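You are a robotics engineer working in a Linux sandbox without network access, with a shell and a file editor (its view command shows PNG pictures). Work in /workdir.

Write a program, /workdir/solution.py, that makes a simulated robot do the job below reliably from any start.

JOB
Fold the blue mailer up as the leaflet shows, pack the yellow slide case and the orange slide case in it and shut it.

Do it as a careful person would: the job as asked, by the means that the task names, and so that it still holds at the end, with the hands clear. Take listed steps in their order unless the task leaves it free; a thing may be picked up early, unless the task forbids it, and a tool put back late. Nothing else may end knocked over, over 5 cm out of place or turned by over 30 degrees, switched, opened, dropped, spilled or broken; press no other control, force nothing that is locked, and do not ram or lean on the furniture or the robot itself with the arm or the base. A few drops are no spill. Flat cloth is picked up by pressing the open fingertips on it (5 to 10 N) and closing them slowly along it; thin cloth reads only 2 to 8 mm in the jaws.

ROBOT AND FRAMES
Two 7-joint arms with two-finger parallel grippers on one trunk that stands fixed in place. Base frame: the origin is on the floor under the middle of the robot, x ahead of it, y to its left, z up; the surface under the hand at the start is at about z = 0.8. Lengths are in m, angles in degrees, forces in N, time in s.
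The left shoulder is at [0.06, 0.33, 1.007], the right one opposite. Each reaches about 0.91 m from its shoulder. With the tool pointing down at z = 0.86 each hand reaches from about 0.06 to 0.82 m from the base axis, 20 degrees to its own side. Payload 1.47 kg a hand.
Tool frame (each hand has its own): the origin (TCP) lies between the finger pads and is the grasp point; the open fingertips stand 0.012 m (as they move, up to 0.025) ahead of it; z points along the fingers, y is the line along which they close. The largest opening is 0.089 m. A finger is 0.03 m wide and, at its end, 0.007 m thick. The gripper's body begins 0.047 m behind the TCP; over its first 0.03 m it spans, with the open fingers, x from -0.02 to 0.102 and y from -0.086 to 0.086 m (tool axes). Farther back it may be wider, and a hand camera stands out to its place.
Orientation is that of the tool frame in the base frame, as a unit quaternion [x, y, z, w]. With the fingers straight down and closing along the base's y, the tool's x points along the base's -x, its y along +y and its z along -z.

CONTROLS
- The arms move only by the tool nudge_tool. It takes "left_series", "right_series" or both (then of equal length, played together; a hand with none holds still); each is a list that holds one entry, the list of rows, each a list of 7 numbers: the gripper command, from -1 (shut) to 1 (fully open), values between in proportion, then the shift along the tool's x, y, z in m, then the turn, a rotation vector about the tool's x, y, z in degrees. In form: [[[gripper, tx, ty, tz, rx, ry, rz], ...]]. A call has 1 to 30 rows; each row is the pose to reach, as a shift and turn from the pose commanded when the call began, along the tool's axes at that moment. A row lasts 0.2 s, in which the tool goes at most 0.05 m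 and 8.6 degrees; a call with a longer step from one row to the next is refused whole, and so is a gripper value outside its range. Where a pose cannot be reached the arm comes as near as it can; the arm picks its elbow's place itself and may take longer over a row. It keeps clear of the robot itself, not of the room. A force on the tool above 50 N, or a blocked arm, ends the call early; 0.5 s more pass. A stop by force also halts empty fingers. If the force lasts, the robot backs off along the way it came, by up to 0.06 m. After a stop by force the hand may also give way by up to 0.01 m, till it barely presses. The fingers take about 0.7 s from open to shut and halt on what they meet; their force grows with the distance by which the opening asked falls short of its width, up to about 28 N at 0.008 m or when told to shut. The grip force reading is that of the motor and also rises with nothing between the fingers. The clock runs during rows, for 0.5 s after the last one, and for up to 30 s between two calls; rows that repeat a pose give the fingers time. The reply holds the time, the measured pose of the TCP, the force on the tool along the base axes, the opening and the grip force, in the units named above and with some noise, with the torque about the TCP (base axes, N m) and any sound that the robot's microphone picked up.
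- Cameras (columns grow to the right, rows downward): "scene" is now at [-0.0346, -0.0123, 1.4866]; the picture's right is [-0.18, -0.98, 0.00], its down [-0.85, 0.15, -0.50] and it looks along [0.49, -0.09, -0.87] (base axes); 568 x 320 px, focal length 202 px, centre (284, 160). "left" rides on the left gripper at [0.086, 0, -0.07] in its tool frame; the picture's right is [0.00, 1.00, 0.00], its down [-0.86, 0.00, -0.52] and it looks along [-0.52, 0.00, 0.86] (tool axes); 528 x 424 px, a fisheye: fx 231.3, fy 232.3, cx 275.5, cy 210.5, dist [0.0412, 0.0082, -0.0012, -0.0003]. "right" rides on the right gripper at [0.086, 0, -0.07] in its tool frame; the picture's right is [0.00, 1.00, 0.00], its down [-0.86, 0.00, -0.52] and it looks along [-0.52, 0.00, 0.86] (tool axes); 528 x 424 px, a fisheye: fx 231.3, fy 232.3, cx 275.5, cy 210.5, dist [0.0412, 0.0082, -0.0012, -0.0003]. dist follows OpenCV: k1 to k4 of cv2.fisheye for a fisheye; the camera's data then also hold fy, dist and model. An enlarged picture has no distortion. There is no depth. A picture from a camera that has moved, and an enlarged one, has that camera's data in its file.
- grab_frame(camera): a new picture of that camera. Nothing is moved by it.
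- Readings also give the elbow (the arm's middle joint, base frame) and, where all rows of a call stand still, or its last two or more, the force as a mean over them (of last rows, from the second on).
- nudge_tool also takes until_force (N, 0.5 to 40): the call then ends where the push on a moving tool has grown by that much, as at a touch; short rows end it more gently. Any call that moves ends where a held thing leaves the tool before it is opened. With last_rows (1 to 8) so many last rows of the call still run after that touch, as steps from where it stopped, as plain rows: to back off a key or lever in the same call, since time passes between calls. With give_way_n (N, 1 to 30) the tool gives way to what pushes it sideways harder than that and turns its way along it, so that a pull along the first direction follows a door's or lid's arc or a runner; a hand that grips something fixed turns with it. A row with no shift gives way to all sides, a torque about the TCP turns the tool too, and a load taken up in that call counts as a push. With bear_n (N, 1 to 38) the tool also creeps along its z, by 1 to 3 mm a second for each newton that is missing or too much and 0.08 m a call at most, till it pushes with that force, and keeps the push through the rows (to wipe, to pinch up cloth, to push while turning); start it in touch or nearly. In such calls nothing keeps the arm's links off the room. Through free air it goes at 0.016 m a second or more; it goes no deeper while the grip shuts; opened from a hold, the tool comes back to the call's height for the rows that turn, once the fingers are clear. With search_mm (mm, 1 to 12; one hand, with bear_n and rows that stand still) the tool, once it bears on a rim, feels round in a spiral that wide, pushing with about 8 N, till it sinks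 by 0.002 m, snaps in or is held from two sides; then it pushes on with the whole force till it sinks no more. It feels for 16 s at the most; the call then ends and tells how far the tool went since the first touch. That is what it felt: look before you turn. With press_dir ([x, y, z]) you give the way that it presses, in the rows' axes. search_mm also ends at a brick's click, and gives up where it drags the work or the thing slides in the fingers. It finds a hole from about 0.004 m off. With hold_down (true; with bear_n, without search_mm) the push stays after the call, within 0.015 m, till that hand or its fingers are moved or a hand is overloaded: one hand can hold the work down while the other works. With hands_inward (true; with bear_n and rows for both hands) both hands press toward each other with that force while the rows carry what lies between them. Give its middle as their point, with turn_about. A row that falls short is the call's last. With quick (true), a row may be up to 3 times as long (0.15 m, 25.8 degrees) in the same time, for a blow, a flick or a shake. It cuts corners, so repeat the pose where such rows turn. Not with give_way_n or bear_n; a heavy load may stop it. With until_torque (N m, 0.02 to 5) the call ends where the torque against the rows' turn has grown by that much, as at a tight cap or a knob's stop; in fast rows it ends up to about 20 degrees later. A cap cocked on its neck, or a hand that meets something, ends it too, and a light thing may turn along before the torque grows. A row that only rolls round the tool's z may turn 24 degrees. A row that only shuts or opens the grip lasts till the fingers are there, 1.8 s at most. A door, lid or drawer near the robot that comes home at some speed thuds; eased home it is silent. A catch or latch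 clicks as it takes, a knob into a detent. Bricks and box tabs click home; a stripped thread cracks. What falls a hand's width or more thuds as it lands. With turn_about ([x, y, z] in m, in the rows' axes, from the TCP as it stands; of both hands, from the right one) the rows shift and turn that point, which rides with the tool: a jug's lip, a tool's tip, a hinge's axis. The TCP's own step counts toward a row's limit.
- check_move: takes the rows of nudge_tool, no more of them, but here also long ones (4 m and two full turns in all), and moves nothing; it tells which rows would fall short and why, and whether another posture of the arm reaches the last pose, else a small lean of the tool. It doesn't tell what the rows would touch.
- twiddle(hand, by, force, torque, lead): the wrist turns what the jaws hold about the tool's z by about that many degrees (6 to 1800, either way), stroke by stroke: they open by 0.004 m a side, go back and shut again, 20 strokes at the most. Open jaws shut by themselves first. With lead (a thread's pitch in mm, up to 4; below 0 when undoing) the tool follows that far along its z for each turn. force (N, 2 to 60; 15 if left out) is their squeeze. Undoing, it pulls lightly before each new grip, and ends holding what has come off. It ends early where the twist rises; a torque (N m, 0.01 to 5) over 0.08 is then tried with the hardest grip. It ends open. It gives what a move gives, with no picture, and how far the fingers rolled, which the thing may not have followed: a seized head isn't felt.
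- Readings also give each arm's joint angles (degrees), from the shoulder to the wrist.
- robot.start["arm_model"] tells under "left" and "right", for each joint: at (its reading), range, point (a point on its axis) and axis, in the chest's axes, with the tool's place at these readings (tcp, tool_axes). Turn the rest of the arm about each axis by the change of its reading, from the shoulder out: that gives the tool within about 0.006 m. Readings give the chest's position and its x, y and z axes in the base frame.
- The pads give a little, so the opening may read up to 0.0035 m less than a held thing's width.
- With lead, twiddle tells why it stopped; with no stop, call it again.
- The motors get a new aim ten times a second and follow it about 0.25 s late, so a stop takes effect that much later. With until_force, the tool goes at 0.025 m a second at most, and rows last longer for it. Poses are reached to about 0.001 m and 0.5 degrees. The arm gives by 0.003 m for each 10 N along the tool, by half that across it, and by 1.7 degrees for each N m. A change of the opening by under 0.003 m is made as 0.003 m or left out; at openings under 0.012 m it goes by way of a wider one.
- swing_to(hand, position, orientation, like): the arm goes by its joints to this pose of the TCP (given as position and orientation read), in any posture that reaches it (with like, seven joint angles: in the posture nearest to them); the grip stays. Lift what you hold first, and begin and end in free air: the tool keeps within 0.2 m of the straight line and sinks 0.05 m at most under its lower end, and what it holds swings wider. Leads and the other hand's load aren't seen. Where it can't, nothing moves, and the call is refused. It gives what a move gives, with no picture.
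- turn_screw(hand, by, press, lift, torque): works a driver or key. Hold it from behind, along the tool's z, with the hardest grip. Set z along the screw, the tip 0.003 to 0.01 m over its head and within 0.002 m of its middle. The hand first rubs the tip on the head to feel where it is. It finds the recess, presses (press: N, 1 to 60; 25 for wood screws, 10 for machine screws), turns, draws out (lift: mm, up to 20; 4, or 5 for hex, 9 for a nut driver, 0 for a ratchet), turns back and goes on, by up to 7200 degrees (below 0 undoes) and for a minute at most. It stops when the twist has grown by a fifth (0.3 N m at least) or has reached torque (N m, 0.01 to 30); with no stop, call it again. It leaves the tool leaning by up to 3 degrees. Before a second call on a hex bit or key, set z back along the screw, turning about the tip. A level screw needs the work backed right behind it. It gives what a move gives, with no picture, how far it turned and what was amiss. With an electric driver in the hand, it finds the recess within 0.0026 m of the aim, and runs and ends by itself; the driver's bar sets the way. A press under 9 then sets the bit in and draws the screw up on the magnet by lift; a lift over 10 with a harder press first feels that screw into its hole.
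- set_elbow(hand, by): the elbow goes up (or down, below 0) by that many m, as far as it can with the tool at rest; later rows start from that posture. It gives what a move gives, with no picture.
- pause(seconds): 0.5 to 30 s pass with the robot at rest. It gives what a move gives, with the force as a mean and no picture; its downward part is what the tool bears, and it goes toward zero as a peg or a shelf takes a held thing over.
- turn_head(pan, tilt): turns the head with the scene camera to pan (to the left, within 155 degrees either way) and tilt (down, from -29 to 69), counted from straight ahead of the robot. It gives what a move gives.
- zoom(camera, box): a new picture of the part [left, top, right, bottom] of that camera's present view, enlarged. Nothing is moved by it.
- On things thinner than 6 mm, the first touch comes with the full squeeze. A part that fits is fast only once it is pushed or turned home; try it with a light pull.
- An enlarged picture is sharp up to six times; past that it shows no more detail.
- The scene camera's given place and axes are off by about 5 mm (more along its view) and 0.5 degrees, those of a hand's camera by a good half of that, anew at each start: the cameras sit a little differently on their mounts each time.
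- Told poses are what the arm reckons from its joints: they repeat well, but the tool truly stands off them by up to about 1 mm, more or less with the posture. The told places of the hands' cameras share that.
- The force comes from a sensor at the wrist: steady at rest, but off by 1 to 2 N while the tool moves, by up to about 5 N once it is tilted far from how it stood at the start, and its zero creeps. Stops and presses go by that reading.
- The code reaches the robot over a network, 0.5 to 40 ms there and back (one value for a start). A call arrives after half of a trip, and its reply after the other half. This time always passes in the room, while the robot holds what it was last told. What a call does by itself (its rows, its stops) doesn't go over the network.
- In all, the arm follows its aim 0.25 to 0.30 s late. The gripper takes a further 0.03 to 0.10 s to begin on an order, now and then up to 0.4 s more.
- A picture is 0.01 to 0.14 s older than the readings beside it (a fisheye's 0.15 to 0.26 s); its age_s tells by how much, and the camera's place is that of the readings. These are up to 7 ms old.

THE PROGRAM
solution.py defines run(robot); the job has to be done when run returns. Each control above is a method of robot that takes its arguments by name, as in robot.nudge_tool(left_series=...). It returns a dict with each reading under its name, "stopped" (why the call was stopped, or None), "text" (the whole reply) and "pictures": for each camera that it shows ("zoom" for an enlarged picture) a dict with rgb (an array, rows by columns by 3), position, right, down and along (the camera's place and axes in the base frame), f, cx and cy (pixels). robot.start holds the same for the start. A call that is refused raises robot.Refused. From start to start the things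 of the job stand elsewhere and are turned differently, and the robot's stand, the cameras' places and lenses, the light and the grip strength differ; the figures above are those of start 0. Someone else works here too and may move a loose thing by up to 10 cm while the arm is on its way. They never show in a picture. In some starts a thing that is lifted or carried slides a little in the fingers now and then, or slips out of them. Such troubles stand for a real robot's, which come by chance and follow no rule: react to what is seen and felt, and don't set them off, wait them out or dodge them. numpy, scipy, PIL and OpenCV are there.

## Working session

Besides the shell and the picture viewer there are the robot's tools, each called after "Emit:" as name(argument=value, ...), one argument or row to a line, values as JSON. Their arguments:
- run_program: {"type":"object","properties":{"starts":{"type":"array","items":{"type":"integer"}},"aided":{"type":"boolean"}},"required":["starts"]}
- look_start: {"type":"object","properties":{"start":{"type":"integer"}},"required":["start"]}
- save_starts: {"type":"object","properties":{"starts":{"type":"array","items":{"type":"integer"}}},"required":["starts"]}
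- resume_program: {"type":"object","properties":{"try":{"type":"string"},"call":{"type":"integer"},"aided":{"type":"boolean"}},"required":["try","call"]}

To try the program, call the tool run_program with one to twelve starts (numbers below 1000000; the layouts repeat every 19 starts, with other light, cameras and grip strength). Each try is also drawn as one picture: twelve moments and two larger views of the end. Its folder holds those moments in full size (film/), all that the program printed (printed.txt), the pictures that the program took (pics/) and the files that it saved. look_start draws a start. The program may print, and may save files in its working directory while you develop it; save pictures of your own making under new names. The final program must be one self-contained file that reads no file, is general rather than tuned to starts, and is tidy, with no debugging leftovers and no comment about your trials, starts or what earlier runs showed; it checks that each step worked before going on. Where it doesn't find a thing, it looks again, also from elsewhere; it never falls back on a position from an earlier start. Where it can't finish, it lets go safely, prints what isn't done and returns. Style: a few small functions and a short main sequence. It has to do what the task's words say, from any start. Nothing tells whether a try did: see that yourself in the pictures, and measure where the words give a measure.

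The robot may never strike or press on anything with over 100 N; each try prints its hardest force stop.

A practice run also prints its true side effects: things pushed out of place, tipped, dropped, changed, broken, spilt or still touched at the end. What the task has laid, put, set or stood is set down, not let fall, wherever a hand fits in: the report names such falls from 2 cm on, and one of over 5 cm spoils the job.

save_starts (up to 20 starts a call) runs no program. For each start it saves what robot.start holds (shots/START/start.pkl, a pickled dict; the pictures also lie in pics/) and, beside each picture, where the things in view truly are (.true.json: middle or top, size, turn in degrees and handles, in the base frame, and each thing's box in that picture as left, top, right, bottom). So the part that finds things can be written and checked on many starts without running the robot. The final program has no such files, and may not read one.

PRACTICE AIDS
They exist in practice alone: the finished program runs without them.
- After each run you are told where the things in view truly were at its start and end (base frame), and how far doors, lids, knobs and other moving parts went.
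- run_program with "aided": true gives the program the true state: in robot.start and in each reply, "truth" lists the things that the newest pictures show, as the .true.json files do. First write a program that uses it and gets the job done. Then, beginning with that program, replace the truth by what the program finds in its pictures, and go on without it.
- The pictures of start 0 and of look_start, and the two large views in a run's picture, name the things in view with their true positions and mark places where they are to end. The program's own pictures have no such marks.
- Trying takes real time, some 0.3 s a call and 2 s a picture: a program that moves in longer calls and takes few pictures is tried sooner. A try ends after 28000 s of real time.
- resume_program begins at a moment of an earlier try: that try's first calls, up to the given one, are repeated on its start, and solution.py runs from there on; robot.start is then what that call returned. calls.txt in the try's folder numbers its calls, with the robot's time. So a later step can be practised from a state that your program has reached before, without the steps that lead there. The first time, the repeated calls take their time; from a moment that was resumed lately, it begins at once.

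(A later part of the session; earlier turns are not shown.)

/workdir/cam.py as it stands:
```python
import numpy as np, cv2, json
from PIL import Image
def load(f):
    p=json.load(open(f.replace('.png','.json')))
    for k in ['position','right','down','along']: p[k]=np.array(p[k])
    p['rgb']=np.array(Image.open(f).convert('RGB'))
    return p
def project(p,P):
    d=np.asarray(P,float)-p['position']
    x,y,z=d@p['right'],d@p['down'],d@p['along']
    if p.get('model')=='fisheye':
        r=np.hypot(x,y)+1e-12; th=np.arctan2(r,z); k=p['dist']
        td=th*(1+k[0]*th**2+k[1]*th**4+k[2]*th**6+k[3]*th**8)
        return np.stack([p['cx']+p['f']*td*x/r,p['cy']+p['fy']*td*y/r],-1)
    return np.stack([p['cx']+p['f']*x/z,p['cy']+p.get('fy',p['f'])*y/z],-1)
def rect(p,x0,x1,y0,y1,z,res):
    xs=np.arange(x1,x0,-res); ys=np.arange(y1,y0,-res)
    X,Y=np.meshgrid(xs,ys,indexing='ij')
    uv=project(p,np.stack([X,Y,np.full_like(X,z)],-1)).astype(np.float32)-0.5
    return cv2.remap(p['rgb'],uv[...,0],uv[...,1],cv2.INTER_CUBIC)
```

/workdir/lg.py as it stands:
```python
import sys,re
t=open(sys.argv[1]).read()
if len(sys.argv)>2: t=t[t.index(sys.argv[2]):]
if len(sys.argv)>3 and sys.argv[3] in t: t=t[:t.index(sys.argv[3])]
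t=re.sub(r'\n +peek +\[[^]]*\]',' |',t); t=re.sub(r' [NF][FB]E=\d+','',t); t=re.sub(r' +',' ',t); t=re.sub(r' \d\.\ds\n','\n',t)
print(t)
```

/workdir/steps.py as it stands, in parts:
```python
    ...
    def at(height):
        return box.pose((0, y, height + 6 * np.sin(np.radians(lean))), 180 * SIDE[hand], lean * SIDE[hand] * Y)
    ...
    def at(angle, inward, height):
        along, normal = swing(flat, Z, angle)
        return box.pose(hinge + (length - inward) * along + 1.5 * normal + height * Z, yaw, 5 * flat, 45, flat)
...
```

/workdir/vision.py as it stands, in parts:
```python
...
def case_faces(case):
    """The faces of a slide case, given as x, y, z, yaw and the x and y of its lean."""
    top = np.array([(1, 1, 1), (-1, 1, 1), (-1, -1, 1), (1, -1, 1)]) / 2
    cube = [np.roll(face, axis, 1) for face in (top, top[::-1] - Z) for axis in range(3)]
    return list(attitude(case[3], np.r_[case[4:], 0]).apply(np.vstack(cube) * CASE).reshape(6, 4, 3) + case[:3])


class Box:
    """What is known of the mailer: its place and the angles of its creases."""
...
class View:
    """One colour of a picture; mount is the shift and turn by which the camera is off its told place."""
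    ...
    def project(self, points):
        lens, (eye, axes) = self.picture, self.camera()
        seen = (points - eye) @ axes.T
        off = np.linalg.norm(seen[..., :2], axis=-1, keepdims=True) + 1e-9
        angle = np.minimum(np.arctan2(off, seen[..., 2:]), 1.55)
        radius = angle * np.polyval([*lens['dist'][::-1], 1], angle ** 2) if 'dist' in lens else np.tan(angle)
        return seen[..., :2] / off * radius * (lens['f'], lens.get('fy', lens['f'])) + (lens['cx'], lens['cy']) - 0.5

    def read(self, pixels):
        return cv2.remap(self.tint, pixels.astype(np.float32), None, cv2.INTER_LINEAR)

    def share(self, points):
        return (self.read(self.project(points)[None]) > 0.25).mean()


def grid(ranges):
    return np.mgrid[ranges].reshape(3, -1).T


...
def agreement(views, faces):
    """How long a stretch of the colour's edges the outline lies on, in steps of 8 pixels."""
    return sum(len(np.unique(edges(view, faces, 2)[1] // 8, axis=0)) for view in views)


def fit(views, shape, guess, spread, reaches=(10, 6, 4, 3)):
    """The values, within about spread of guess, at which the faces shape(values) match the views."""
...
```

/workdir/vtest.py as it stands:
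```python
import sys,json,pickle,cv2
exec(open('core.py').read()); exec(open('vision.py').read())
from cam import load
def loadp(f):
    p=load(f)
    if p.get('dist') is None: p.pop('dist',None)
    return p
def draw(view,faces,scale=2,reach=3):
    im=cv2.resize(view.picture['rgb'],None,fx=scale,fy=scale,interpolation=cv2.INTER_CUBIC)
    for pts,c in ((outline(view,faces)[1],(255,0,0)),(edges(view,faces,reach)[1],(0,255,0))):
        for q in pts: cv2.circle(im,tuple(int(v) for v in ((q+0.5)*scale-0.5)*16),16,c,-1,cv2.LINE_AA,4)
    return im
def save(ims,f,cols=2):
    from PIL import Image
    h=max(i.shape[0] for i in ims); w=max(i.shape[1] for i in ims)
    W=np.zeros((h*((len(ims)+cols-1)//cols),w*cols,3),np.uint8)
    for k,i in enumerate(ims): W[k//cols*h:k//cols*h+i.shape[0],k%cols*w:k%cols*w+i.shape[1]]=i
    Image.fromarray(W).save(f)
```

```bash
cd /workdir && grep -h " cs[0-9]" runs/038*/log.txt | sed 's/.*\] \[\([0-9, ]*\)\] err/[\1] err/' | cut -c1-70 | paste - - | column -t -s$'\t'; for r in 038_start5 038_start7; do echo "#### $r"; python lg.py runs/$r/log.txt "== pack the yellow" "== shut" | cut -c1-130 | grep -v "pick r.*g=72" | head -n 48; done
```

```text
#### 038_start5
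== pack the yellow slide case 435.7 [ 42 -51 -66 164 -2 52 -8] [ 41 -10 10 131 2 59 50]
 sv20 t=442 [177, 116] [-4.6 1.2 -1.1]
 BAD PLACE
 cs21 None
 cs22 None
 cs23 [ 2.498e+02 -2.070e+02 8.260e+02 1.000e-01 -2.200e+00 -1.000e-01] [31, 48] err [-1.2 0. 2. ] 0.1 tilt 0
 464.1 pick r e=0.3,0.1,0.2 F=0.1,0.0,0.0 g=71.7/0 
 465.5 pick r e=0.9,0.2,0.4 F=0.0,0.0,0.0 g=71.7/0 
 467.0 pick r e=0.9,0.3,0.4 F=0.0,0.1,0.0 g=55.0/28 
 469.3 pick r e=1.4,-0.1,-0.6 F=0.1,0.0,-0.8 g=55.0/27 
 472.2 place r e=0.7,0.5,-0.4 F=0.3,0.0,-0.8 g=55.0/28 
 474.7 place r e=1.3,0.6,-0.3 F=0.2,0.1,-0.5 g=55.0/27 
 476.0 place r e=2.1,1.2,5.0 F=-0.9,-1.7,6.8 g=55.0/28 
 478.0 place r e=2.0,1.2,5.0 F=0.0,0.0,-0.1 g=60.2/0 
 479.1 place r e=1.0,0.1,0.1 F=0.2,0.1,-0.1 g=60.2/0 
 cs24 [ 3.243e+02 9.130e+01 8.317e+02 -5.000e-01 -8.000e-01 -3.000e+00] [41] err [ 2.3 -0.7 4.7] -0.5 tilt 0
== pack the orange slide case 481.8 [ 42 -51 -66 164 -1 52 -8] [ 44 -1 12 121 0 60 56]
 sv25 t=487 [180, 116] [-4.2 1.8 -1.3]
 BAD PLACE
 cs26 [ 377.6 -211.8 828.7 157.9 -2.3 2.8] [38, 48] err [-0.4 -0.8 4.7] -0.1 tilt 0
 497.7 pick r e=1.4,0.1,0.0 F=-0.3,0.0,-0.1 g=55.0/28 
 499.2 pick r e=1.0,0.2,0.8 F=0.0,0.1,-0.8 g=55.0/27 
 502.0 place r e=1.3,0.1,1.7 F=0.3,-1.1,2.0 g=55.0/27 
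 503.1 place r e=0.0,0.0,0.0 F=-0.2,-0.1,-0.3 g=55.0/27 STOP
 504.7 place r e=0.2,-0.7,0.8 F=0.0,0.1,-0.1 g=60.2/0 
 505.8 place r e=0.3,-0.3,0.8 F=-0.1,0.2,-0.2 g=60.2/0 
 cs27 None
 sv28 t=514 [57, 53] [ 2.4 -60.2 -0.5] BW=41/59
 BAD PLACE
 515.8 travel r e=0.4,0.6,2.6 F=0.0,0.2,0.0 g=72.0/0 
 cs29 [ 3.196e+02 -2.440e+01 8.248e+02 2.400e+00 -6.000e-01 2.000e-01] [37, 49] err [-0.4 0.6 0.8] 0.4 tilt 180
 524.5 pick r e=-0.0,-0.5,-0.1 F=-0.1,-0.3,0.1 g=56.0/27 
 526.2 pick r e=0.1,-0.6,-0.1 F=-0.1,0.1,-1.1 g=56.0/27 
 527.9 place r e=0.3,-0.5,-1.3 F=0.0,-0.1,-0.8 g=56.0/28 
 530.8 place r e=0.0,0.0,0.0 F=0.3,0.4,0.7 g=55.0/26 STOP
 532.3 place r e=-0.5,-0.4,0.2 F=0.1,0.2,-0.3 g=60.5/0 
 533.5 place r e=-0.1,-0.6,0.7 F=0.1,0.0,-0.4 g=60.5/0 
 cs30 None
 sv31 t=541 [178, 115] [-3.5 0.7 -1.1]
 cs32 [279.8 78.1 852.4 5.9 26.7 2.4] [36, 51] err [-1.2 0.1 1.4] -0.1 tilt 152
 553.5 pick r e=2.4,0.9,5.9 F=3.0,0.5,11.5 g=55.0/28 
 555.2 pick r e=-0.8,-1.0,-0.6 F=-0.2,-0.1,-0.6 g=55.0/27 
 557.7 place r e=-0.8,0.1,0.1 F=0.0,0.0,-0.5 g=55.0/27 
 558.9 place r e=0.0,0.0,0.0 F=0.0,-0.3,0.3 g=55.0/27 STOP
 560.5 place r e=-0.4,-1.3,0.0 F=-0.1,0.0,0.1 g=60.2/0 
 561.6 place r e=-0.5,-1.8,0.3 F=0.1,-0.7,-0.2 g=60.2/0 
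 cs33 [319. 69.7 847.8 12.5 2.6 1.9] [46] err [2. 0.7 2.8] 0.5 tilt 180
SURVEY FAILED the mailer is not to be seen
#### 038_start7
== pack the yellow slide case 429.1 [ 41 -48 -67 161 1 54 -11] [ 27 -7 23 127 3 59 48]
 sv20 t=435 [165, 125] [-3. -0.6 -1.2]
 cs21 [ 2.505e+02 -1.974e+02 8.251e+02 8.530e+01 -3.500e+00 7.000e-01] [37, 44] err [ 0.5 -0.4 1.1] 0.3 tilt 0
 449.1 pick r e=-0.3,-0.6,-0.2 F=0.4,-0.1,0.4 g=71.6/0 
 450.4 pick r e=0.0,-0.7,-0.3 F=0.5,0.1,0.2 g=71.6/0 
 452.1 pick r e=0.1,-0.7,-0.2 F=0.9,0.6,0.2 g=55.2/25 
 453.8 pick r e=-0.3,-1.0,-0.1 F=0.5,-0.1,-0.9 g=55.2/25 
 457.3 place r e=-0.4,0.1,-0.2 F=0.4,0.3,-0.3 g=55.2/25 
 459.6 place r e=-0.3,0.2,-0.3 F=0.4,0.1,-0.7 g=55.2/26 
 461.3 place r e=0.0,0.0,0.0 F=0.2,0.4,0.1 g=55.2/25 STOP
 462.8 place r e=0.0,0.0,0.1 F=0.6,0.1,0.0 g=60.5/0 
 463.9 place r e=-0.3,-0.3,-0.3 F=0.0,-0.2,-0.1 g=60.5/0 
 cs22 [ 3.261e+02 1.059e+02 8.262e+02 -1.000e-01 -1.000e-01 -6.800e+00] [41] err [-1.9 -0.1 -0.8] -0.1 tilt 0
== pack the orange slide case 466.6 [ 41 -48 -67 161 1 54 -11] [ 39 2 17 118 -1 60 57]
 sv23 t=471 [174, 123] [-3.5 -0.7 -0.4] FRW=79/89
 474.0 travel r e=-2.5,-0.6,-1.0 F=-0.2,0.1,0.3 g=71.9/0 
 cs24 [ 366. -237.3 827.6 81.3 4.3 -1.3] [38, 46] err [0. 0.7 3.6] 0.3 tilt 0
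 480.9 pick r e=0.0,-0.1,0.3 F=0.1,0.1,0.2 g=71.9/0 
 482.2 pick r e=0.4,-0.4,0.5 F=-0.3,-0.2,0.0 g=71.6/0 
 483.9 pick r e=0.5,-0.4,0.7 F=-0.1,0.3,0.0 g=55.2/25 
 485.5 pick r e=-0.2,-0.8,0.7 F=-0.3,0.1,-1.0 g=55.2/26 
 488.8 place r e=-0.2,0.3,-0.9 F=0.0,-0.3,-0.5 g=55.2/26 
 489.8 place r e=0.0,0.0,0.0 F=-0.4,-0.1,0.4 g=55.2/25 STOP
 491.5 place r e=0.1,-0.8,0.0 F=0.0,-0.1,0.0 g=60.5/0 
 492.6 place r e=0.1,-0.5,0.6 F=-0.1,-0.1,0.1 g=60.5/0 
 cs25 [3.286e+02 3.460e+01 8.260e+02 7.000e-01 1.600e+00 1.000e-01] [39] err [ 2.6 -0.4 2. ] -0.3 tilt 0
bash: column: command not found
```

```bash
cd /workdir && for r in runs/038*; do echo "#### $r"; grep -E "^   sv|BAD|SURVEY" $r/log.txt | sed 's/ t=[0-9]*//; s/ [0-9.]*s$//; s/  */ /g' | awk '{ok=1} /BAD|SURVEY/{print; next} {n=split($0,a," "); bad=0; for(i=1;i<=n;i++){ if(match(a[i],/^[A-Z]+=-?[0-9]+\/-?[0-9]+$/)){split(a[i],b,/[=\/]/); d=b[2]-b[3]; if(d<0)d=-d; if(d>5 && b[1]!~/E$/ || d>14)bad=1}} if(bad)print}' | cut -c1-150; done
```

```text
#### runs/038_start10
 sv26 [59, 52] [ 5.5 -65. -1.4] BW=43/64
 BAD PLACE
#### runs/038_start11
 sv29 [42, 66] [-4.9 -2.2 0.3] BW=44/88 LID=3/92 TUC=46/88
 BAD PLACE
 sv30 [62, 91] [ 3.6 -0.3 0.2] FRW=83/89
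#### runs/038_start12
 sv23 [58, 36] [ 3.1 -89.2 -1.6] WT=80/90 IW=99/89 BW=38/63
 BAD PLACE
#### runs/038_start14
 sv5 [96, 100] [-0.1 -2.1 0. ] FS=110/86 FBE=0/-8 FFE=0/-8
 sv28 [53, 49] [ 3.3 -64.1 0.2] BW=44/69
 BAD PLACE
#### runs/038_start16
 sv16 [65, 71] [-1.4 1.1 0. ] TUC=54/48
#### runs/038_start3
 sv29 [52, 50] [ 3.2 -63.2 -0.4] BW=43/66
 BAD PLACE
 sv30 [96, 56] [-6.9 -7.4 0.1] BW=70/86 LID=6/80 TUC=45/88
 BAD PLACE
#### runs/038_start5
 BAD PLACE
 BAD PLACE
 BAD PLACE
 sv28 [57, 53] [ 2.4 -60.2 -0.5] BW=41/59
 BAD PLACE
SURVEY FAILED the mailer is not to be seen
 sv34 [34, 23] [-29.5 74.7 -3.1] BW=58/37
 BAD PLACE
 sv36 [138, 107] [-3.4 -3.3 -0.6] FRW=82/89
 sv39 [73, 83] [ 4. -30.2 0.4] BW=43/36
 BAD PLACE
#### runs/038_start7
 BAD PLACE
 BAD PLACE
 sv23 [174, 123] [-3.5 -0.7 -0.4] FRW=79/89
SURVEY FAILED the mailer is not to be seen
 sv26 [33, 22] [ -2.5 -80.7 -0.4] BW=43/65
 BAD PLACE
```

```bash
cd /workdir && ls runs/038_start11/pics | tail -n 8; ls runs/038_start3/pics | tail -n 8; python - <<'EOF'
exec(open('vtest.py').read())
import glob
ims=[]
for r in ('038_start11','038_start16'):
    f=sorted(glob.glob(f'runs/{r}/pics/*right.png'))[-1]
    p=loadp(f); print(f, p['position'])
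    d=pickle.load(open(sorted(glob.glob(f'runs/{r}/sv*.pkl'))[-1],'rb'))
    v=View(p,'blue',d['views'][0][1]); b=Box(); b.place=d['place']
    pts=b.at(grid(np.s_[-72:-71, -60:100:4, 60:120:4])); px=v.project(pts); t=v.read(px[None])[0]
    im=p['rgb'].copy()
    for q,w in zip(px,t): cv2.circle(im,tuple(int(a) for a in q),0,(255,0,0) if w>0.25 else (0,255,0),-1)
    print(v.share(pts)); ims.append(im)
save(ims,'pics/a.png')
EOF
```

```text
423_right.json
423_right.png
426_right.json
426_right.png
429_right.json
429_right.png
444_right.json
444_right.png
420_right.json
420_right.png
423_right.json
423_right.png
426_right.json
426_right.png
442_right.json
442_right.png
runs/038_start11/pics/444_right.png [0.4147 0.1215 1.02  ]
0.015
runs/038_start16/pics/404_right.png [0.4547 0.1562 1.0193]
0.0
```

View /workdir/pics/a.png

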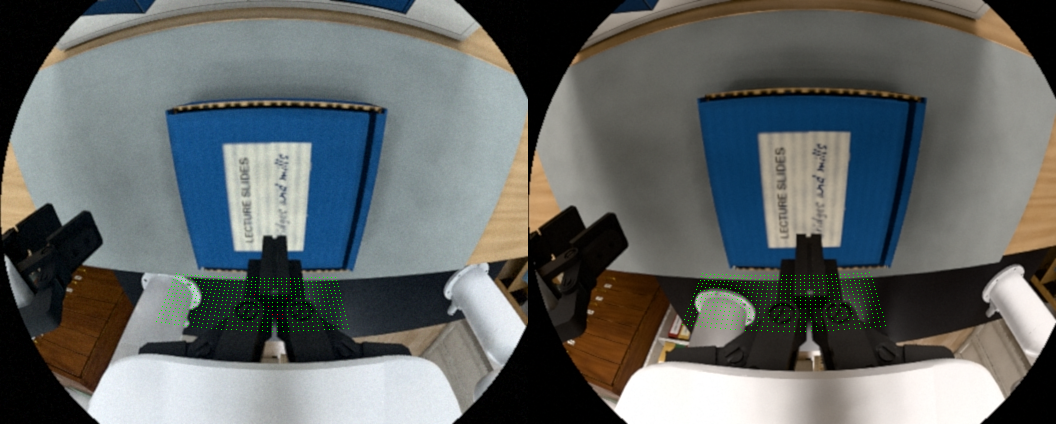

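```bash
cd /workdir && for r in 038_start16 038_start14 038_start11; do grep -E "^   sv|^==" runs/$r/log.txt | sed 's/ t=[0-9]*//; s/ [0-9.]*s$//; s/  */ /g; s/^== \([a-z]* [a-z]* [a-z]*\).*/\n\1:/; s/ [NF][FB]E=[-0-9\/]*//g' | tr '\n' ' ' | cut -c1-1800; echo; echo; done
cat > t6.py <<'EOF'
exec(open('vtest.py').read())
import glob
files=sorted(f for r in sys.argv[1].split(',') for f in glob.glob(f'runs/{r}*/cs*.pkl'))
D=[]
for f in files:
    d=pickle.load(open(f,'rb'))
    if not d['truth']: continue
    n,t=min(d['truth'].items(),key=lambda t:np.linalg.norm(1000*np.array(t[1]['centre'][:2])-d['guess'][:2]))
    D.append((f,d,t,[View(p,n.split()[0],m) for p,m in d['views']],n[0]))
for size in eval(sys.argv[2]):
    CASE=np.array(size); E=[]
    for f,d,t,V,n in D:
        c=fit(V,case_faces,d['guess'],np.array([10,10,8,8,10,10]),(16,10,6,4,3))
        a=[agreement([v],case_faces(c)) for v in V]; e=c[:3]-1000*np.array(t['centre'])
        if 'v' in sys.argv: print(f[5:-4],n,a,e.round(1),c[4:].round(0),t['tilt'])
        if abs(e).max()<12 and t['tilt']%180==0: E.append((n,len(V),*e,min(a),*c[4:]))
    for n in 'yo':
        for k in (2,1):
            x=np.array([e[2:] for e in E if e[:2]==(n,k)])
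            if len(x): print(size,n,k,len(x),x.mean(0).round(1),x.std(0).round(1),x[:,3].min())
EOF
python t6.py 038,033 "[(102,53,18),(104,55,18),(103,54,17),(104,55,16)]"
```

```text
 find the blank:  make room for:  sv1 [102, 102] [-1. -1.1 0.3]   fold the sides:  sv2 [123] [-0.9 -1.4 0.2]   sv3 [121] [-0.7 -1.3 0.3]   sv4 [105, 113] [-0.7 -1.2 -0.2] NS=87/86  sv5 [108, 94] [-0.8 -1.3 0.3] FS=85/86  turn the ears:  sv6 [128, 116] [-1.2 -3.7 0.4]  sv7 [102] [-0.2 -0.4 0.3]   sv8 [96] [-1.1 -1. 0.3]   sv9 [134, 120] [-0.7 -1.5 0.2]  roll and lock:  sv10 [100, 82] [-0.9 0.1 0.2] FRW=28/28 IW=11/10  sv11 [98, 106] [-3.4 -1.2 -0.3] FRW=90/90  fold the wings:  sv12 [65] [-0.2 -1.3 0.2]   sv13 [68] [-0.9 -0.8 0.2]   sv14 [61, 75] [-0.4 -1.1 0.4] NW=102/101  sv15 [64, 80] [-1.1 -1. 0.1] FW=103/102  sv16 [65, 71] [-1.4 1.1 0. ] TUC=54/48  raise the back:  sv17 [53] [-0.7 -2.3 0.2]   sv18 [53] [-0.2 -3.1 0.3]   sv19 [151, 107] [-3.6 0.3 -0.7] BW=47/44  pack the yellow:  sv20 [157, 123] [-3.1 -0.6 -0.5]   pack the orange:  sv23 [164, 125] [-2.8 0.7 -1.3]   sv25 [168, 119] [-2.8 0.7 -1.3]   shut the lid:  sv28 [147, 89] [-1.7 -0.3 -0.3]  


 find the blank:  make room for:  sv1 [106, 105] [ 0.7 -0.7 -0.3]   fold the sides:  sv2 [125] [ 0.8 -1.2 -0.2]   sv3 [126] [ 1. -0.9 -0.2]   sv4 [107, 108] [-0.3 -0.8 -0.4] NS=88/87  sv5 [96, 100] [-0.1 -2.1 0. ] FS=110/86  turn the ears:  sv6 [147, 130] [ 0.4 -3.7 0.1]  sv7 [116] [ 0.4 -0.1 0. ]   sv8 [110] [ 0.4 -0.7 -0. ]   sv9 [149, 117] [ 0.3 -0.4 -0.1]  roll and lock:  sv10 [108, 95] [-0.3 1. -0.2] FRW=26/27 IW=15/11  sv11 [126, 93] [ 0.8 -0.3 -0.1] FRW=89/90  fold the wings:  sv12 [64] [ 0.9 -1.1 -0.2]   sv13 [65] [ 0.4 -1.2 -0.1]   sv14 [76, 70] [ 0.6 -1.7 0.2] NW=96/95  sv15 [78, 72] [-0.4 -1.7 0.1] FW=103/102  sv16 [67, 67] [-0.3 -1.3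 0.1] TUC=49/47  raise the back:  sv17 [56] [ 0.8 -2.3 0.3]   sv18 [50] [ 0.8 -2.1 0.4]   sv19 [185, 138] [-3.2 1.4 -1. ] BW=47/45  pack the yellow:  sv20 [184, 127] [-2. 0.4 -0.4]   pack the orange:  sv23 [184, 121] [-1.9 0.9 -1.1]   sv25 [190, 125] [-1.9 0.9 -1. ]   shut the lid:  sv28 [53, 49] [ 3.3 -64.1 0.2] BW=44/69 


 find the blank:  make room for:  sv1 [105, 101] [-0.1 -0.7 -0.1]   fold the sides:  sv2 [124] [ 0.5 -0.7 0.1]   sv3 [121] [ 0.7 -0.5 0.1]   sv4 [104, 104] [-0.3 -1. -0.2] NS=88/87  sv5 [111, 105] [ 0.4 -1.5 0.3] FS=84/85  turn the ears:  sv6 [140, 126] [-0.1 -2.9 0.3]  sv7 [100] [ 0.5 -0.8 0.1]   sv8 [106] [0.1 0. 0. ]   sv9 [134, 115] [-0.1 -1. 0.1]  roll and lock:  sv10 [104, 94] [-0.3 0.7 0.1] FRW=27/28 IW=15/10  sv11 [120, 109] [ 0.2 -1.5 0.1] FRW=90/90  fold the wings:  sv12 [64] [ 0.6 -0.5 0.2]   sv13 [66] [ 0.6 -0.2 0.1]   sv14 [74, 72] [ 1.5 -1.4 0.5] NW=95/94  sv15 [75, 77] [ 0.3 -0.6 0.2] FW=101/100  sv16 [63, 76] [-0.1 -0.1 0.2] TUC=49/46  raise the back:  sv17 [55] [ 1.5 -1.3 0.5]   sv18 [51] [ 0.7 -2.1 0.5]   sv19 [186, 145] [ 0.1 -0.7 -0.4] BW=47/43  pack the yellow:  sv20 [186, 117] [-3.5 0.9 -1.5]   pack the orange:  sv25 [184, 118] [-2.5 0.7 -1. ]   shut the lid:  sv28 [154, 111] [-3. 1. -0.8]   sv29 [42, 66] [-4.9 -2.2 0.3] BW=44/88 LID=3/92 TUC=46/88  sv30 [62, 91] [ 3.6 -0.3 0.2] FRW=83/89 


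(102, 53, 18) y 2 20 [ 0.3 -0.5  1.6 30.9 -1.2  1.7] [1.4 0.7 1.4 4.5 1.7 3.7] 23.0
(102, 53, 18) y 1 14 [ 0.8 -0.7  1.2 41.9 -0.6 -2.3] [1.7 0.7 2.  2.4 0.5 1.6] 38.0
(102, 53, 18) o 2 15 [ 0.5 -0.5  2.8 37.8 -0.7  0.6] [0.8 0.7 1.3 1.8 2.1 1.5] 34.0
(102, 53, 18) o 1 9 [ 2.5  0.4  3.3 41.7  0.8  1.5] [1.1 0.5 2.2 2.1 1.9 0.9] 39.0
(104, 55, 18) y 2 20 [-1.7 -0.7 -2.9 29.4 -0.7  2.3] [1.2 0.7 1.3 5.  0.9 4.1] 21.0
(104, 55, 18) y 1 14 [-1.8  0.6 -4.5 42.1  0.7 -1.1] [1.6 0.7 1.8 2.3 0.6 1.2] 38.0
(104, 55, 18) o 2 15 [-0.4 -0.3 -1.2 37.9  1.1 -0.2] [0.9 0.8 1.  2.6 1.7 3.7] 31.0
(104, 55, 18) o 1 9 [-0.1 -0.5 -2.6 41.9  2.5  0.9] [1.  0.4 2.  2.  1.9 0.9] 39.0
(103, 54, 17) y 2 20 [-0.8 -0.6  0.4 30.3 -1.5  3. ] [1.  0.7 0.9 5.2 1.6 5.9] 21.0
(103, 54, 17) y 1 14 [-0.5 -0.  -1.2 42.   0.1 -1.8] [1.6 0.7 1.9 2.3 0.5 1.4] 38.0
(103, 54, 17) o 2 15 [-0.1 -0.4  1.4 37.7 -0.4  0.9] [0.7 0.7 0.9 1.4 1.6 1.2] 34.0
(103, 54, 17) o 1 9 [ 1.3 -0.   1.  41.9  1.5  1.1] [1.  0.5 1.9 1.8 1.7 0.8] 39.0
(104, 55, 16) y 2 20 [-1.6 -0.7 -1.1 29.7 -0.8  3.7] [1.  0.7 1.5 5.6 0.9 6.4] 19.0
(104, 55, 16) y 1 14 [-1.8  0.6 -3.6 42.2  0.8 -1.3] [1.6 0.7 1.8 2.4 0.5 1.1] 38.0
(104, 55, 16) o 2 15 [-0.4 -0.3 -0.1 37.8  0.7  0. ] [0.8 0.7 0.8 1.9 0.9 3.1] 34.0
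(104, 55, 16) o 1 9 [ 0.  -0.5 -1.4 42.3  2.4  0.7] [1.  0.5 2.  2.1 1.6 0.8] 39.0
```

```bash
cd /workdir && cat > t7.py <<'EOF'
exec(open('vtest.py').read())
import glob
CASE=np.array([103,54,17]); ims=[]
for a in sys.argv[1:]:
    r,n=a.split('/'); d=pickle.load(open(f'runs/{r}/cs{int(n):02d}.pkl','rb'))
    n,t=min(d['truth'].items(),key=lambda t:np.linalg.norm(1000*np.array(t[1]['centre'][:2])-d['guess'][:2]))
    V=[View(p,n.split()[0],m) for p,m in d['views']]
    c=fit(V,case_faces,d['guess'],np.array([10,10,8,8,10,10]),(16,10,6,4,3)); print(a,c.round(1),t['centre'],t['tilt'],[agreement([v],case_faces(c)) for v in V])
    for v in V:
        q=v.project(c[:3]).astype(int); im=draw(v,case_faces(c),2,2); tt=cv2.resize((v.tint*255).clip(0,255).astype(np.uint8),None,fx=2,fy=2)
        s=np.s_[max(0,2*q[1]-140):2*q[1]+140,max(0,2*q[0]-140):2*q[0]+140]
        ims+= [im[s],np.dstack([tt[s]]*3)]
save(ims,'pics/a.png',4)
EOF
python t7.py 038_start5/21 038_start3/21
```

```text
038_start5/21 [ 2.494e+02 -2.068e+02  8.252e+02 -2.000e-01 -2.400e+00  3.000e-01] [0.251, -0.207, 0.824] 0 [30, 47]
038_start3/21 [ 3.035e+02 -1.598e+02  8.239e+02  4.000e-01 -4.000e-01  4.000e-01] [0.303, -0.16, 0.824] 0 [30, 53]
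```

View /workdir/pics/a.png

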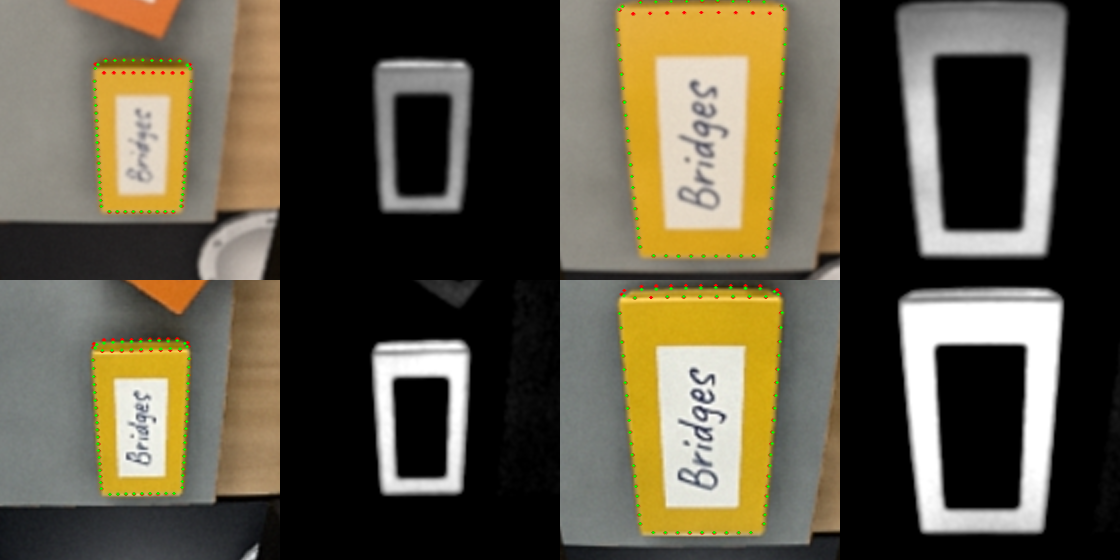

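```bash
cd /workdir && python t6.py 038,033 "[(103,54,17)]" v | awk '{print}' | grep -E "\[[0-9]+, [0-9]+\]" | sed 's/  */ /g; s/03[38]_start//' | paste - - | cut -c1-140
```

```text
2/cs22 y [32, 51] [-1.6 -0.4 -0.3] [-2. 1.] 0	2/cs25 y [24, 43] [-1.5 -1.8 1.3] [-0. 15.] 0
2/cs28 y [25, 47] [-1.6 -0.2 -1.2] [-0. -0.] 0	2/cs31 y [21, 43] [-2.4 -1.4 1.4] [-1. 14.] 0
2/cs34 y [23, 43] [-2.2 -1.3 1. ] [-0. 15.] 0	2/cs37 y [23, 43] [-1.6 -1.5 1. ] [-0. 15.] 0
6/cs21 y [39, 44] [0.8 0. 1.4] [-6. -0.] 0	6/cs24 o [35, 52] [ 0.1 -0.4 1.1] [-2. 1.] 0
10/cs21 y [38, 43] [ 0.3 -1.4 -0.8] [1. 1.] 0	10/cs24 o [38, 46] [ 0.2 -1.3 1.7] [-2. 0.] 0
10/cs27 o [29, 18] [ -0.7 10.1 -18.1] [-0. 10.] 90	10/cs28 o [27, 18] [ -1.6 10.5 -20.1] [-1. 9.] 90
10/cs29 o [29, 18] [ -1.5 15.4 -11.1] [ 3. -21.] 90	10/cs30 o [23, 18] [ -2.2 13.5 -17. ] [ 1. -4.] 90
10/cs31 o [27, 19] [ -1. 10.2 -19.2] [-1. 9.] 90	11/cs21 y [29, 55] [-0.7 -1. -0.7] [-2. -0.] 0
11/cs22 y [30, 53] [-1. -0.9 -0.7] [-2. -0.] 0	11/cs23 y [30, 54] [-0.8 -0.9 -0.3] [-2. -1.] 0
11/cs26 o [38, 46] [ 0.3 -1.2 1.6] [0. 3.] 0	12/cs21 y [36, 48] [0. 0.4 1.3] [-3. 1.] 0
12/cs24 y [19, 26] [ -1.4 41.4 -20.2] [-1. 44.] 53	14/cs21 y [35, 48] [ 0.6 -1.2 0.3] [1. 0.] 0
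14/cs24 o [39, 49] [ 1. -1.2 3. ] [-2. 1.] 0	14/cs26 o [38, 47] [ 0.7 -0.5 2.6] [-1. -1.] 0
16/cs21 y [35, 54] [-0.7 -1.3 -0.1] [-3. 1.] 0	16/cs24 o [38, 48] [-0.6 -0.7 1.2] [-2. 0.] 0
16/cs26 o [34, 46] [ 1.1 -1.4 1.1] [ 1. -1.] 0	3/cs21 y [30, 53] [ 0.5 0.2 -0.1] [-0. 0.] 0
3/cs22 y [28, 55] [ 0.7 0.2 -0.7] [-0. 0.] 0	3/cs25 o [40, 47] [ 0.1 -0.1 1.2] [-0. 2.] 0
3/cs27 o [38, 48] [-0. 0.6 2. ] [-2. 2.] 0	5/cs21 y [30, 47] [-1.6 0.2 1.2] [-2. 0.] 0
5/cs22 y [29, 48] [-1.5 0.3 1. ] [-2. 0.] 0	5/cs23 y [31, 47] [-1.7 0.1 1.3] [-2. -1.] 0
5/cs26 o [39, 49] [-0.9 -0.5 3.1] [-1. 3.] 0	5/cs29 o [37, 49] [-0.9 0.7 0.1] [-1. 1.] 180
5/cs32 o [34, 50] [-1.4 -0.1 0.6] [28. 4.] 152	5/cs35 o [38, 52] [-1. -0.4 0.4] [1. 0.] 180
5/cs37 o [37, 55] [-0.3 -0.4 0.4] [1. 1.] 180	5/cs40 o [38, 55] [-1. 0.2 0.4] [1. 1.] 180
7/cs21 y [38, 44] [ 0.3 -0.3 1. ] [-5. 0.] 0	7/cs24 o [38, 48] [-0. 0.3 1.3] [4. 0.] 0
```

```bash
cd /workdir && for r in 038_start14 038_start16 038_start10; do echo "#### $r"; python lg.py runs/$r/log.txt "== pack the orange" "== shut" | cut -c1-130 | head -n 22; done; python lg.py runs/038_start3/log.txt "== shut" | cut -c1-150 | tail -n 12; grep -h heard runs/038*/log.txt | sort | uniq -c
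```

```text
#### 038_start14
== pack the orange slide case 469.1 [ 42 -55 -66 166 -6 50 -2] [ 42 -2 13 122 1 60 54]
 sv23 t=474 [184, 121] [-1.9 0.9 -1.1]
 476.8 travel r e=-3.0,-0.2,0.3 F=0.1,-0.1,0.2 g=72.1/0 
 cs24 [ 392.5 -217.2 828.6 0.9 -3. 1.1] [39, 48] err [ 1.5 -1.2 4.6] -0.1 tilt 0
 482.4 pick r e=0.8,-0.2,-0.4 F=0.1,-0.2,0.0 g=72.1/0 
 483.8 pick r e=1.3,1.0,2.1 F=-1.0,-0.4,4.2 g=72.4/1 
 485.3 pick r e=3.1,1.7,3.9 F=1.0,1.4,6.4 g=47.9/1 
 487.5 pick r e=3.2,1.2,4.5 F=0.3,-0.2,0.1 g=72.1/0 
 sv25 t=494 [190, 125] [-1.9 0.9 -1. ]
 cs26 [ 375.3 -168.5 828.2 5.2 -2. -1.2] [37, 46] err [ 1.3 -0.5 4.2] 0.2 tilt 0
 502.3 pick r e=1.0,0.0,0.2 F=0.3,-0.1,0.0 g=72.1/0 
 503.6 pick r e=1.0,-0.4,-0.1 F=0.1,0.0,-0.1 g=72.1/0 
 505.4 pick r e=1.1,-0.4,0.1 F=0.0,-0.6,0.9 g=54.7/28 
 506.9 pick r e=0.6,0.4,0.6 F=-0.1,-0.1,-0.8 g=54.7/27 
 509.2 place r e=0.2,0.8,0.5 F=0.3,0.0,-0.7 g=54.7/27 
 510.4 place r e=0.0,0.0,0.0 F=-0.1,-1.0,-0.1 g=54.7/28 STOP
 512.0 place r e=-0.8,-0.1,0.0 F=0.0,-0.1,-0.3 g=60.0/0 
 513.1 place r e=-0.7,-0.5,0.1 F=0.0,-0.1,-0.2 g=60.0/0 
 cs27 [ 3.220e+02 1.600e+01 8.309e+02 -0.000e+00 -4.000e-01 5.000e-01] [42] err [ 5. -0. 6.9] -0.0 tilt 0

#### 038_start16
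== pack the orange slide case 482.4 [ 15 -6 -48 141 34 73 -51] [50 22 10 92 -4 66 62]
 sv23 t=488 [164, 125] [-2.8 0.7 -1.3]
 cs24 [ 4.373e+02 -1.017e+02 8.269e+02 -6.000e-01 -1.800e+00 8.000e-01] [38, 47] err [ 0.3 -0.7 2.9] 0.4 tilt 0
 496.1 pick r e=-0.2,-0.8,0.3 F=0.1,-0.2,0.0 g=71.7/0 
 497.5 pick r e=-0.2,-1.4,-0.1 F=0.3,-0.1,0.1 g=71.7/0 
 499.1 pick r e=-0.2,-1.4,-0.1 F=0.1,-0.1,0.2 g=46.5/0 
 500.5 pick r e=-0.2,-1.4,-0.1 F=0.1,-0.3,0.0 g=71.7/0 
 sv25 t=507 [168, 119] [-2.8 0.7 -1.3]
 cs26 [ 3.602e+02 -6.830e+01 8.272e+02 -6.000e-01 8.000e-01 -1.800e+00] [34, 47] err [ 2.2 -1.3 3.2] 0.4 tilt 0
 515.3 pick r e=-0.1,-1.3,0.2 F=-0.2,0.2,0.2 g=71.7/0 
 516.6 pick r e=0.4,-1.0,0.0 F=-0.1,0.2,0.1 g=71.7/0 
 518.2 pick r e=0.4,-1.1,0.1 F=0.1,0.2,0.1 g=55.2/20 
 519.8 pick r e=-0.1,-1.4,0.5 F=0.0,-0.1,-0.7 g=55.2/20 
 522.2 place r e=0.4,-0.7,-0.2 F=0.0,0.1,-0.9 g=55.2/19 
 525.3 place r e=0.0,0.0,0.0 F=-0.2,0.1,0.5 g=54.9/20 STOP
 526.9 place r e=-1.1,-0.9,0.1 F=0.1,0.3,0.0 g=60.3/0 
 528.0 place r e=-0.7,-0.6,0.8 F=0.2,0.1,0.1 g=60.3/0 
 cs27 [367.5 133.9 831.4 -1.4 -1.3 1.7] [40] err [ 2.5 -0.1 4.4] 0.6 tilt 0

#### 038_start10
== pack the orange slide case 483.7 [ 20 -8 -53 143 33 71 -49] [54 22 3 91 -1 67 57]
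 sv23 t=489 [191, 118] [ 0.4 -0.3 -0.6]
 cs24 [ 4.459e+02 -1.014e+02 8.274e+02 1.000e+00 -3.300e+00 6.000e-01] [38, 45] err [ 0.9 -1.4 3.4] 0.0 tilt 0
 497.3 pick r e=1.1,-1.3,-0.5 F=0.0,0.1,-0.3 g=71.6/0 
 498.7 pick r e=0.2,-1.1,0.1 F=0.0,0.2,-0.3 g=71.6/0 
 500.5 pick r e=0.2,-1.1,0.3 F=-0.1,0.4,-0.1 g=54.8/28 
 502.1 pick r e=0.6,-1.2,0.4 F=0.0,0.1,-1.1 g=54.8/28 
 504.9 place r e=0.6,-0.3,1.6 F=0.0,-1.1,2.0 g=54.8/28 
 506.1 place r e=0.0,0.0,0.0 F=0.3,0.2,-0.8 g=55.1/28 STOP
 507.7 place r e=-0.1,-1.7,0.7 F=-0.2,0.3,-0.3 g=60.0/0 
 508.9 place r e=-0.2,-1.4,0.9 F=0.1,0.3,-0.2 g=60.0/0 
 cs25 None
 sv26 t=516 [59, 52] [ 5.5 -65. -1.4] BW=43/64
 BAD PLACE
 cs27 None
 525.6 travel r e=1.7,-1.0,1.8 F=0.1,-0.1,0.0 g=72.5/0 
 526.8 travel r e=1.7,-0.7,1.8 F=0.0,-0.1,0.1 g=72.5/0 
 cs28 None
 535.6 travel r e=1.7,-1.3,2.9 F=0.1,0.2,-0.1 g=72.5/0 
 cs29 None
 cs30 None
 cs31 None
 603.2 shut r e=-0.1,0.0,-0.0 F=-0.2,-0.4,-0.3 g=40.7/0 l e=0.1,0.4,0.1 F=0.5,-0.3,0.2 g=54.4/0 
 609.9 shut l e=-0.3,0.5,-0.2 F=0.4,0.2,0.7 g=60.1/0 
 612.2 shut r e=0.4,0.1,0.0 F=-1.0,0.4,-0.3 g=40.3/0 
 616.6 shut r e=-0.2,-0.3,-0.1 F=0.2,-2.2,-0.9 g=40.3/0 
 619.5 shut r e=-0.6,-1.0,-1.2 F=-0.6,-2.2,-1.6 g=40.3/0 l e=0.7,0.3,2.3 F=-1.2,3.3,5.2 g=57.6/2 
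 621.5 shut r e=-0.1,-0.3,-0.4 F=-0.6,0.2,-0.1 g=40.7/0 
 623.5 shut l e=0.1,-0.3,0.3 F=-0.1,0.6,1.7 g=55.4/0 
 636.0 shut l e=-0.3,-0.7,-0.2 F=0.2,-0.5,-0.1 g=55.4/0 
all done 640.5
 641.7 withdraw l e=0.0,0.0,0.0 F=0.2,-0.5,-0.1 g=63.7/0 r e=0.1,0.0,0.0 F=0.2,0.0,0.2 g=7.9/0 
 643.8 withdraw l e=-0.6,-0.7,0.0 F=0.2,-0.4,-0.2 g=63.7/0 r e=0.2,0.4,0.4 F=0.3,-0.1,0.5 g=7.9/0 

      8     TEXT nudge_tool heard: click, click
```

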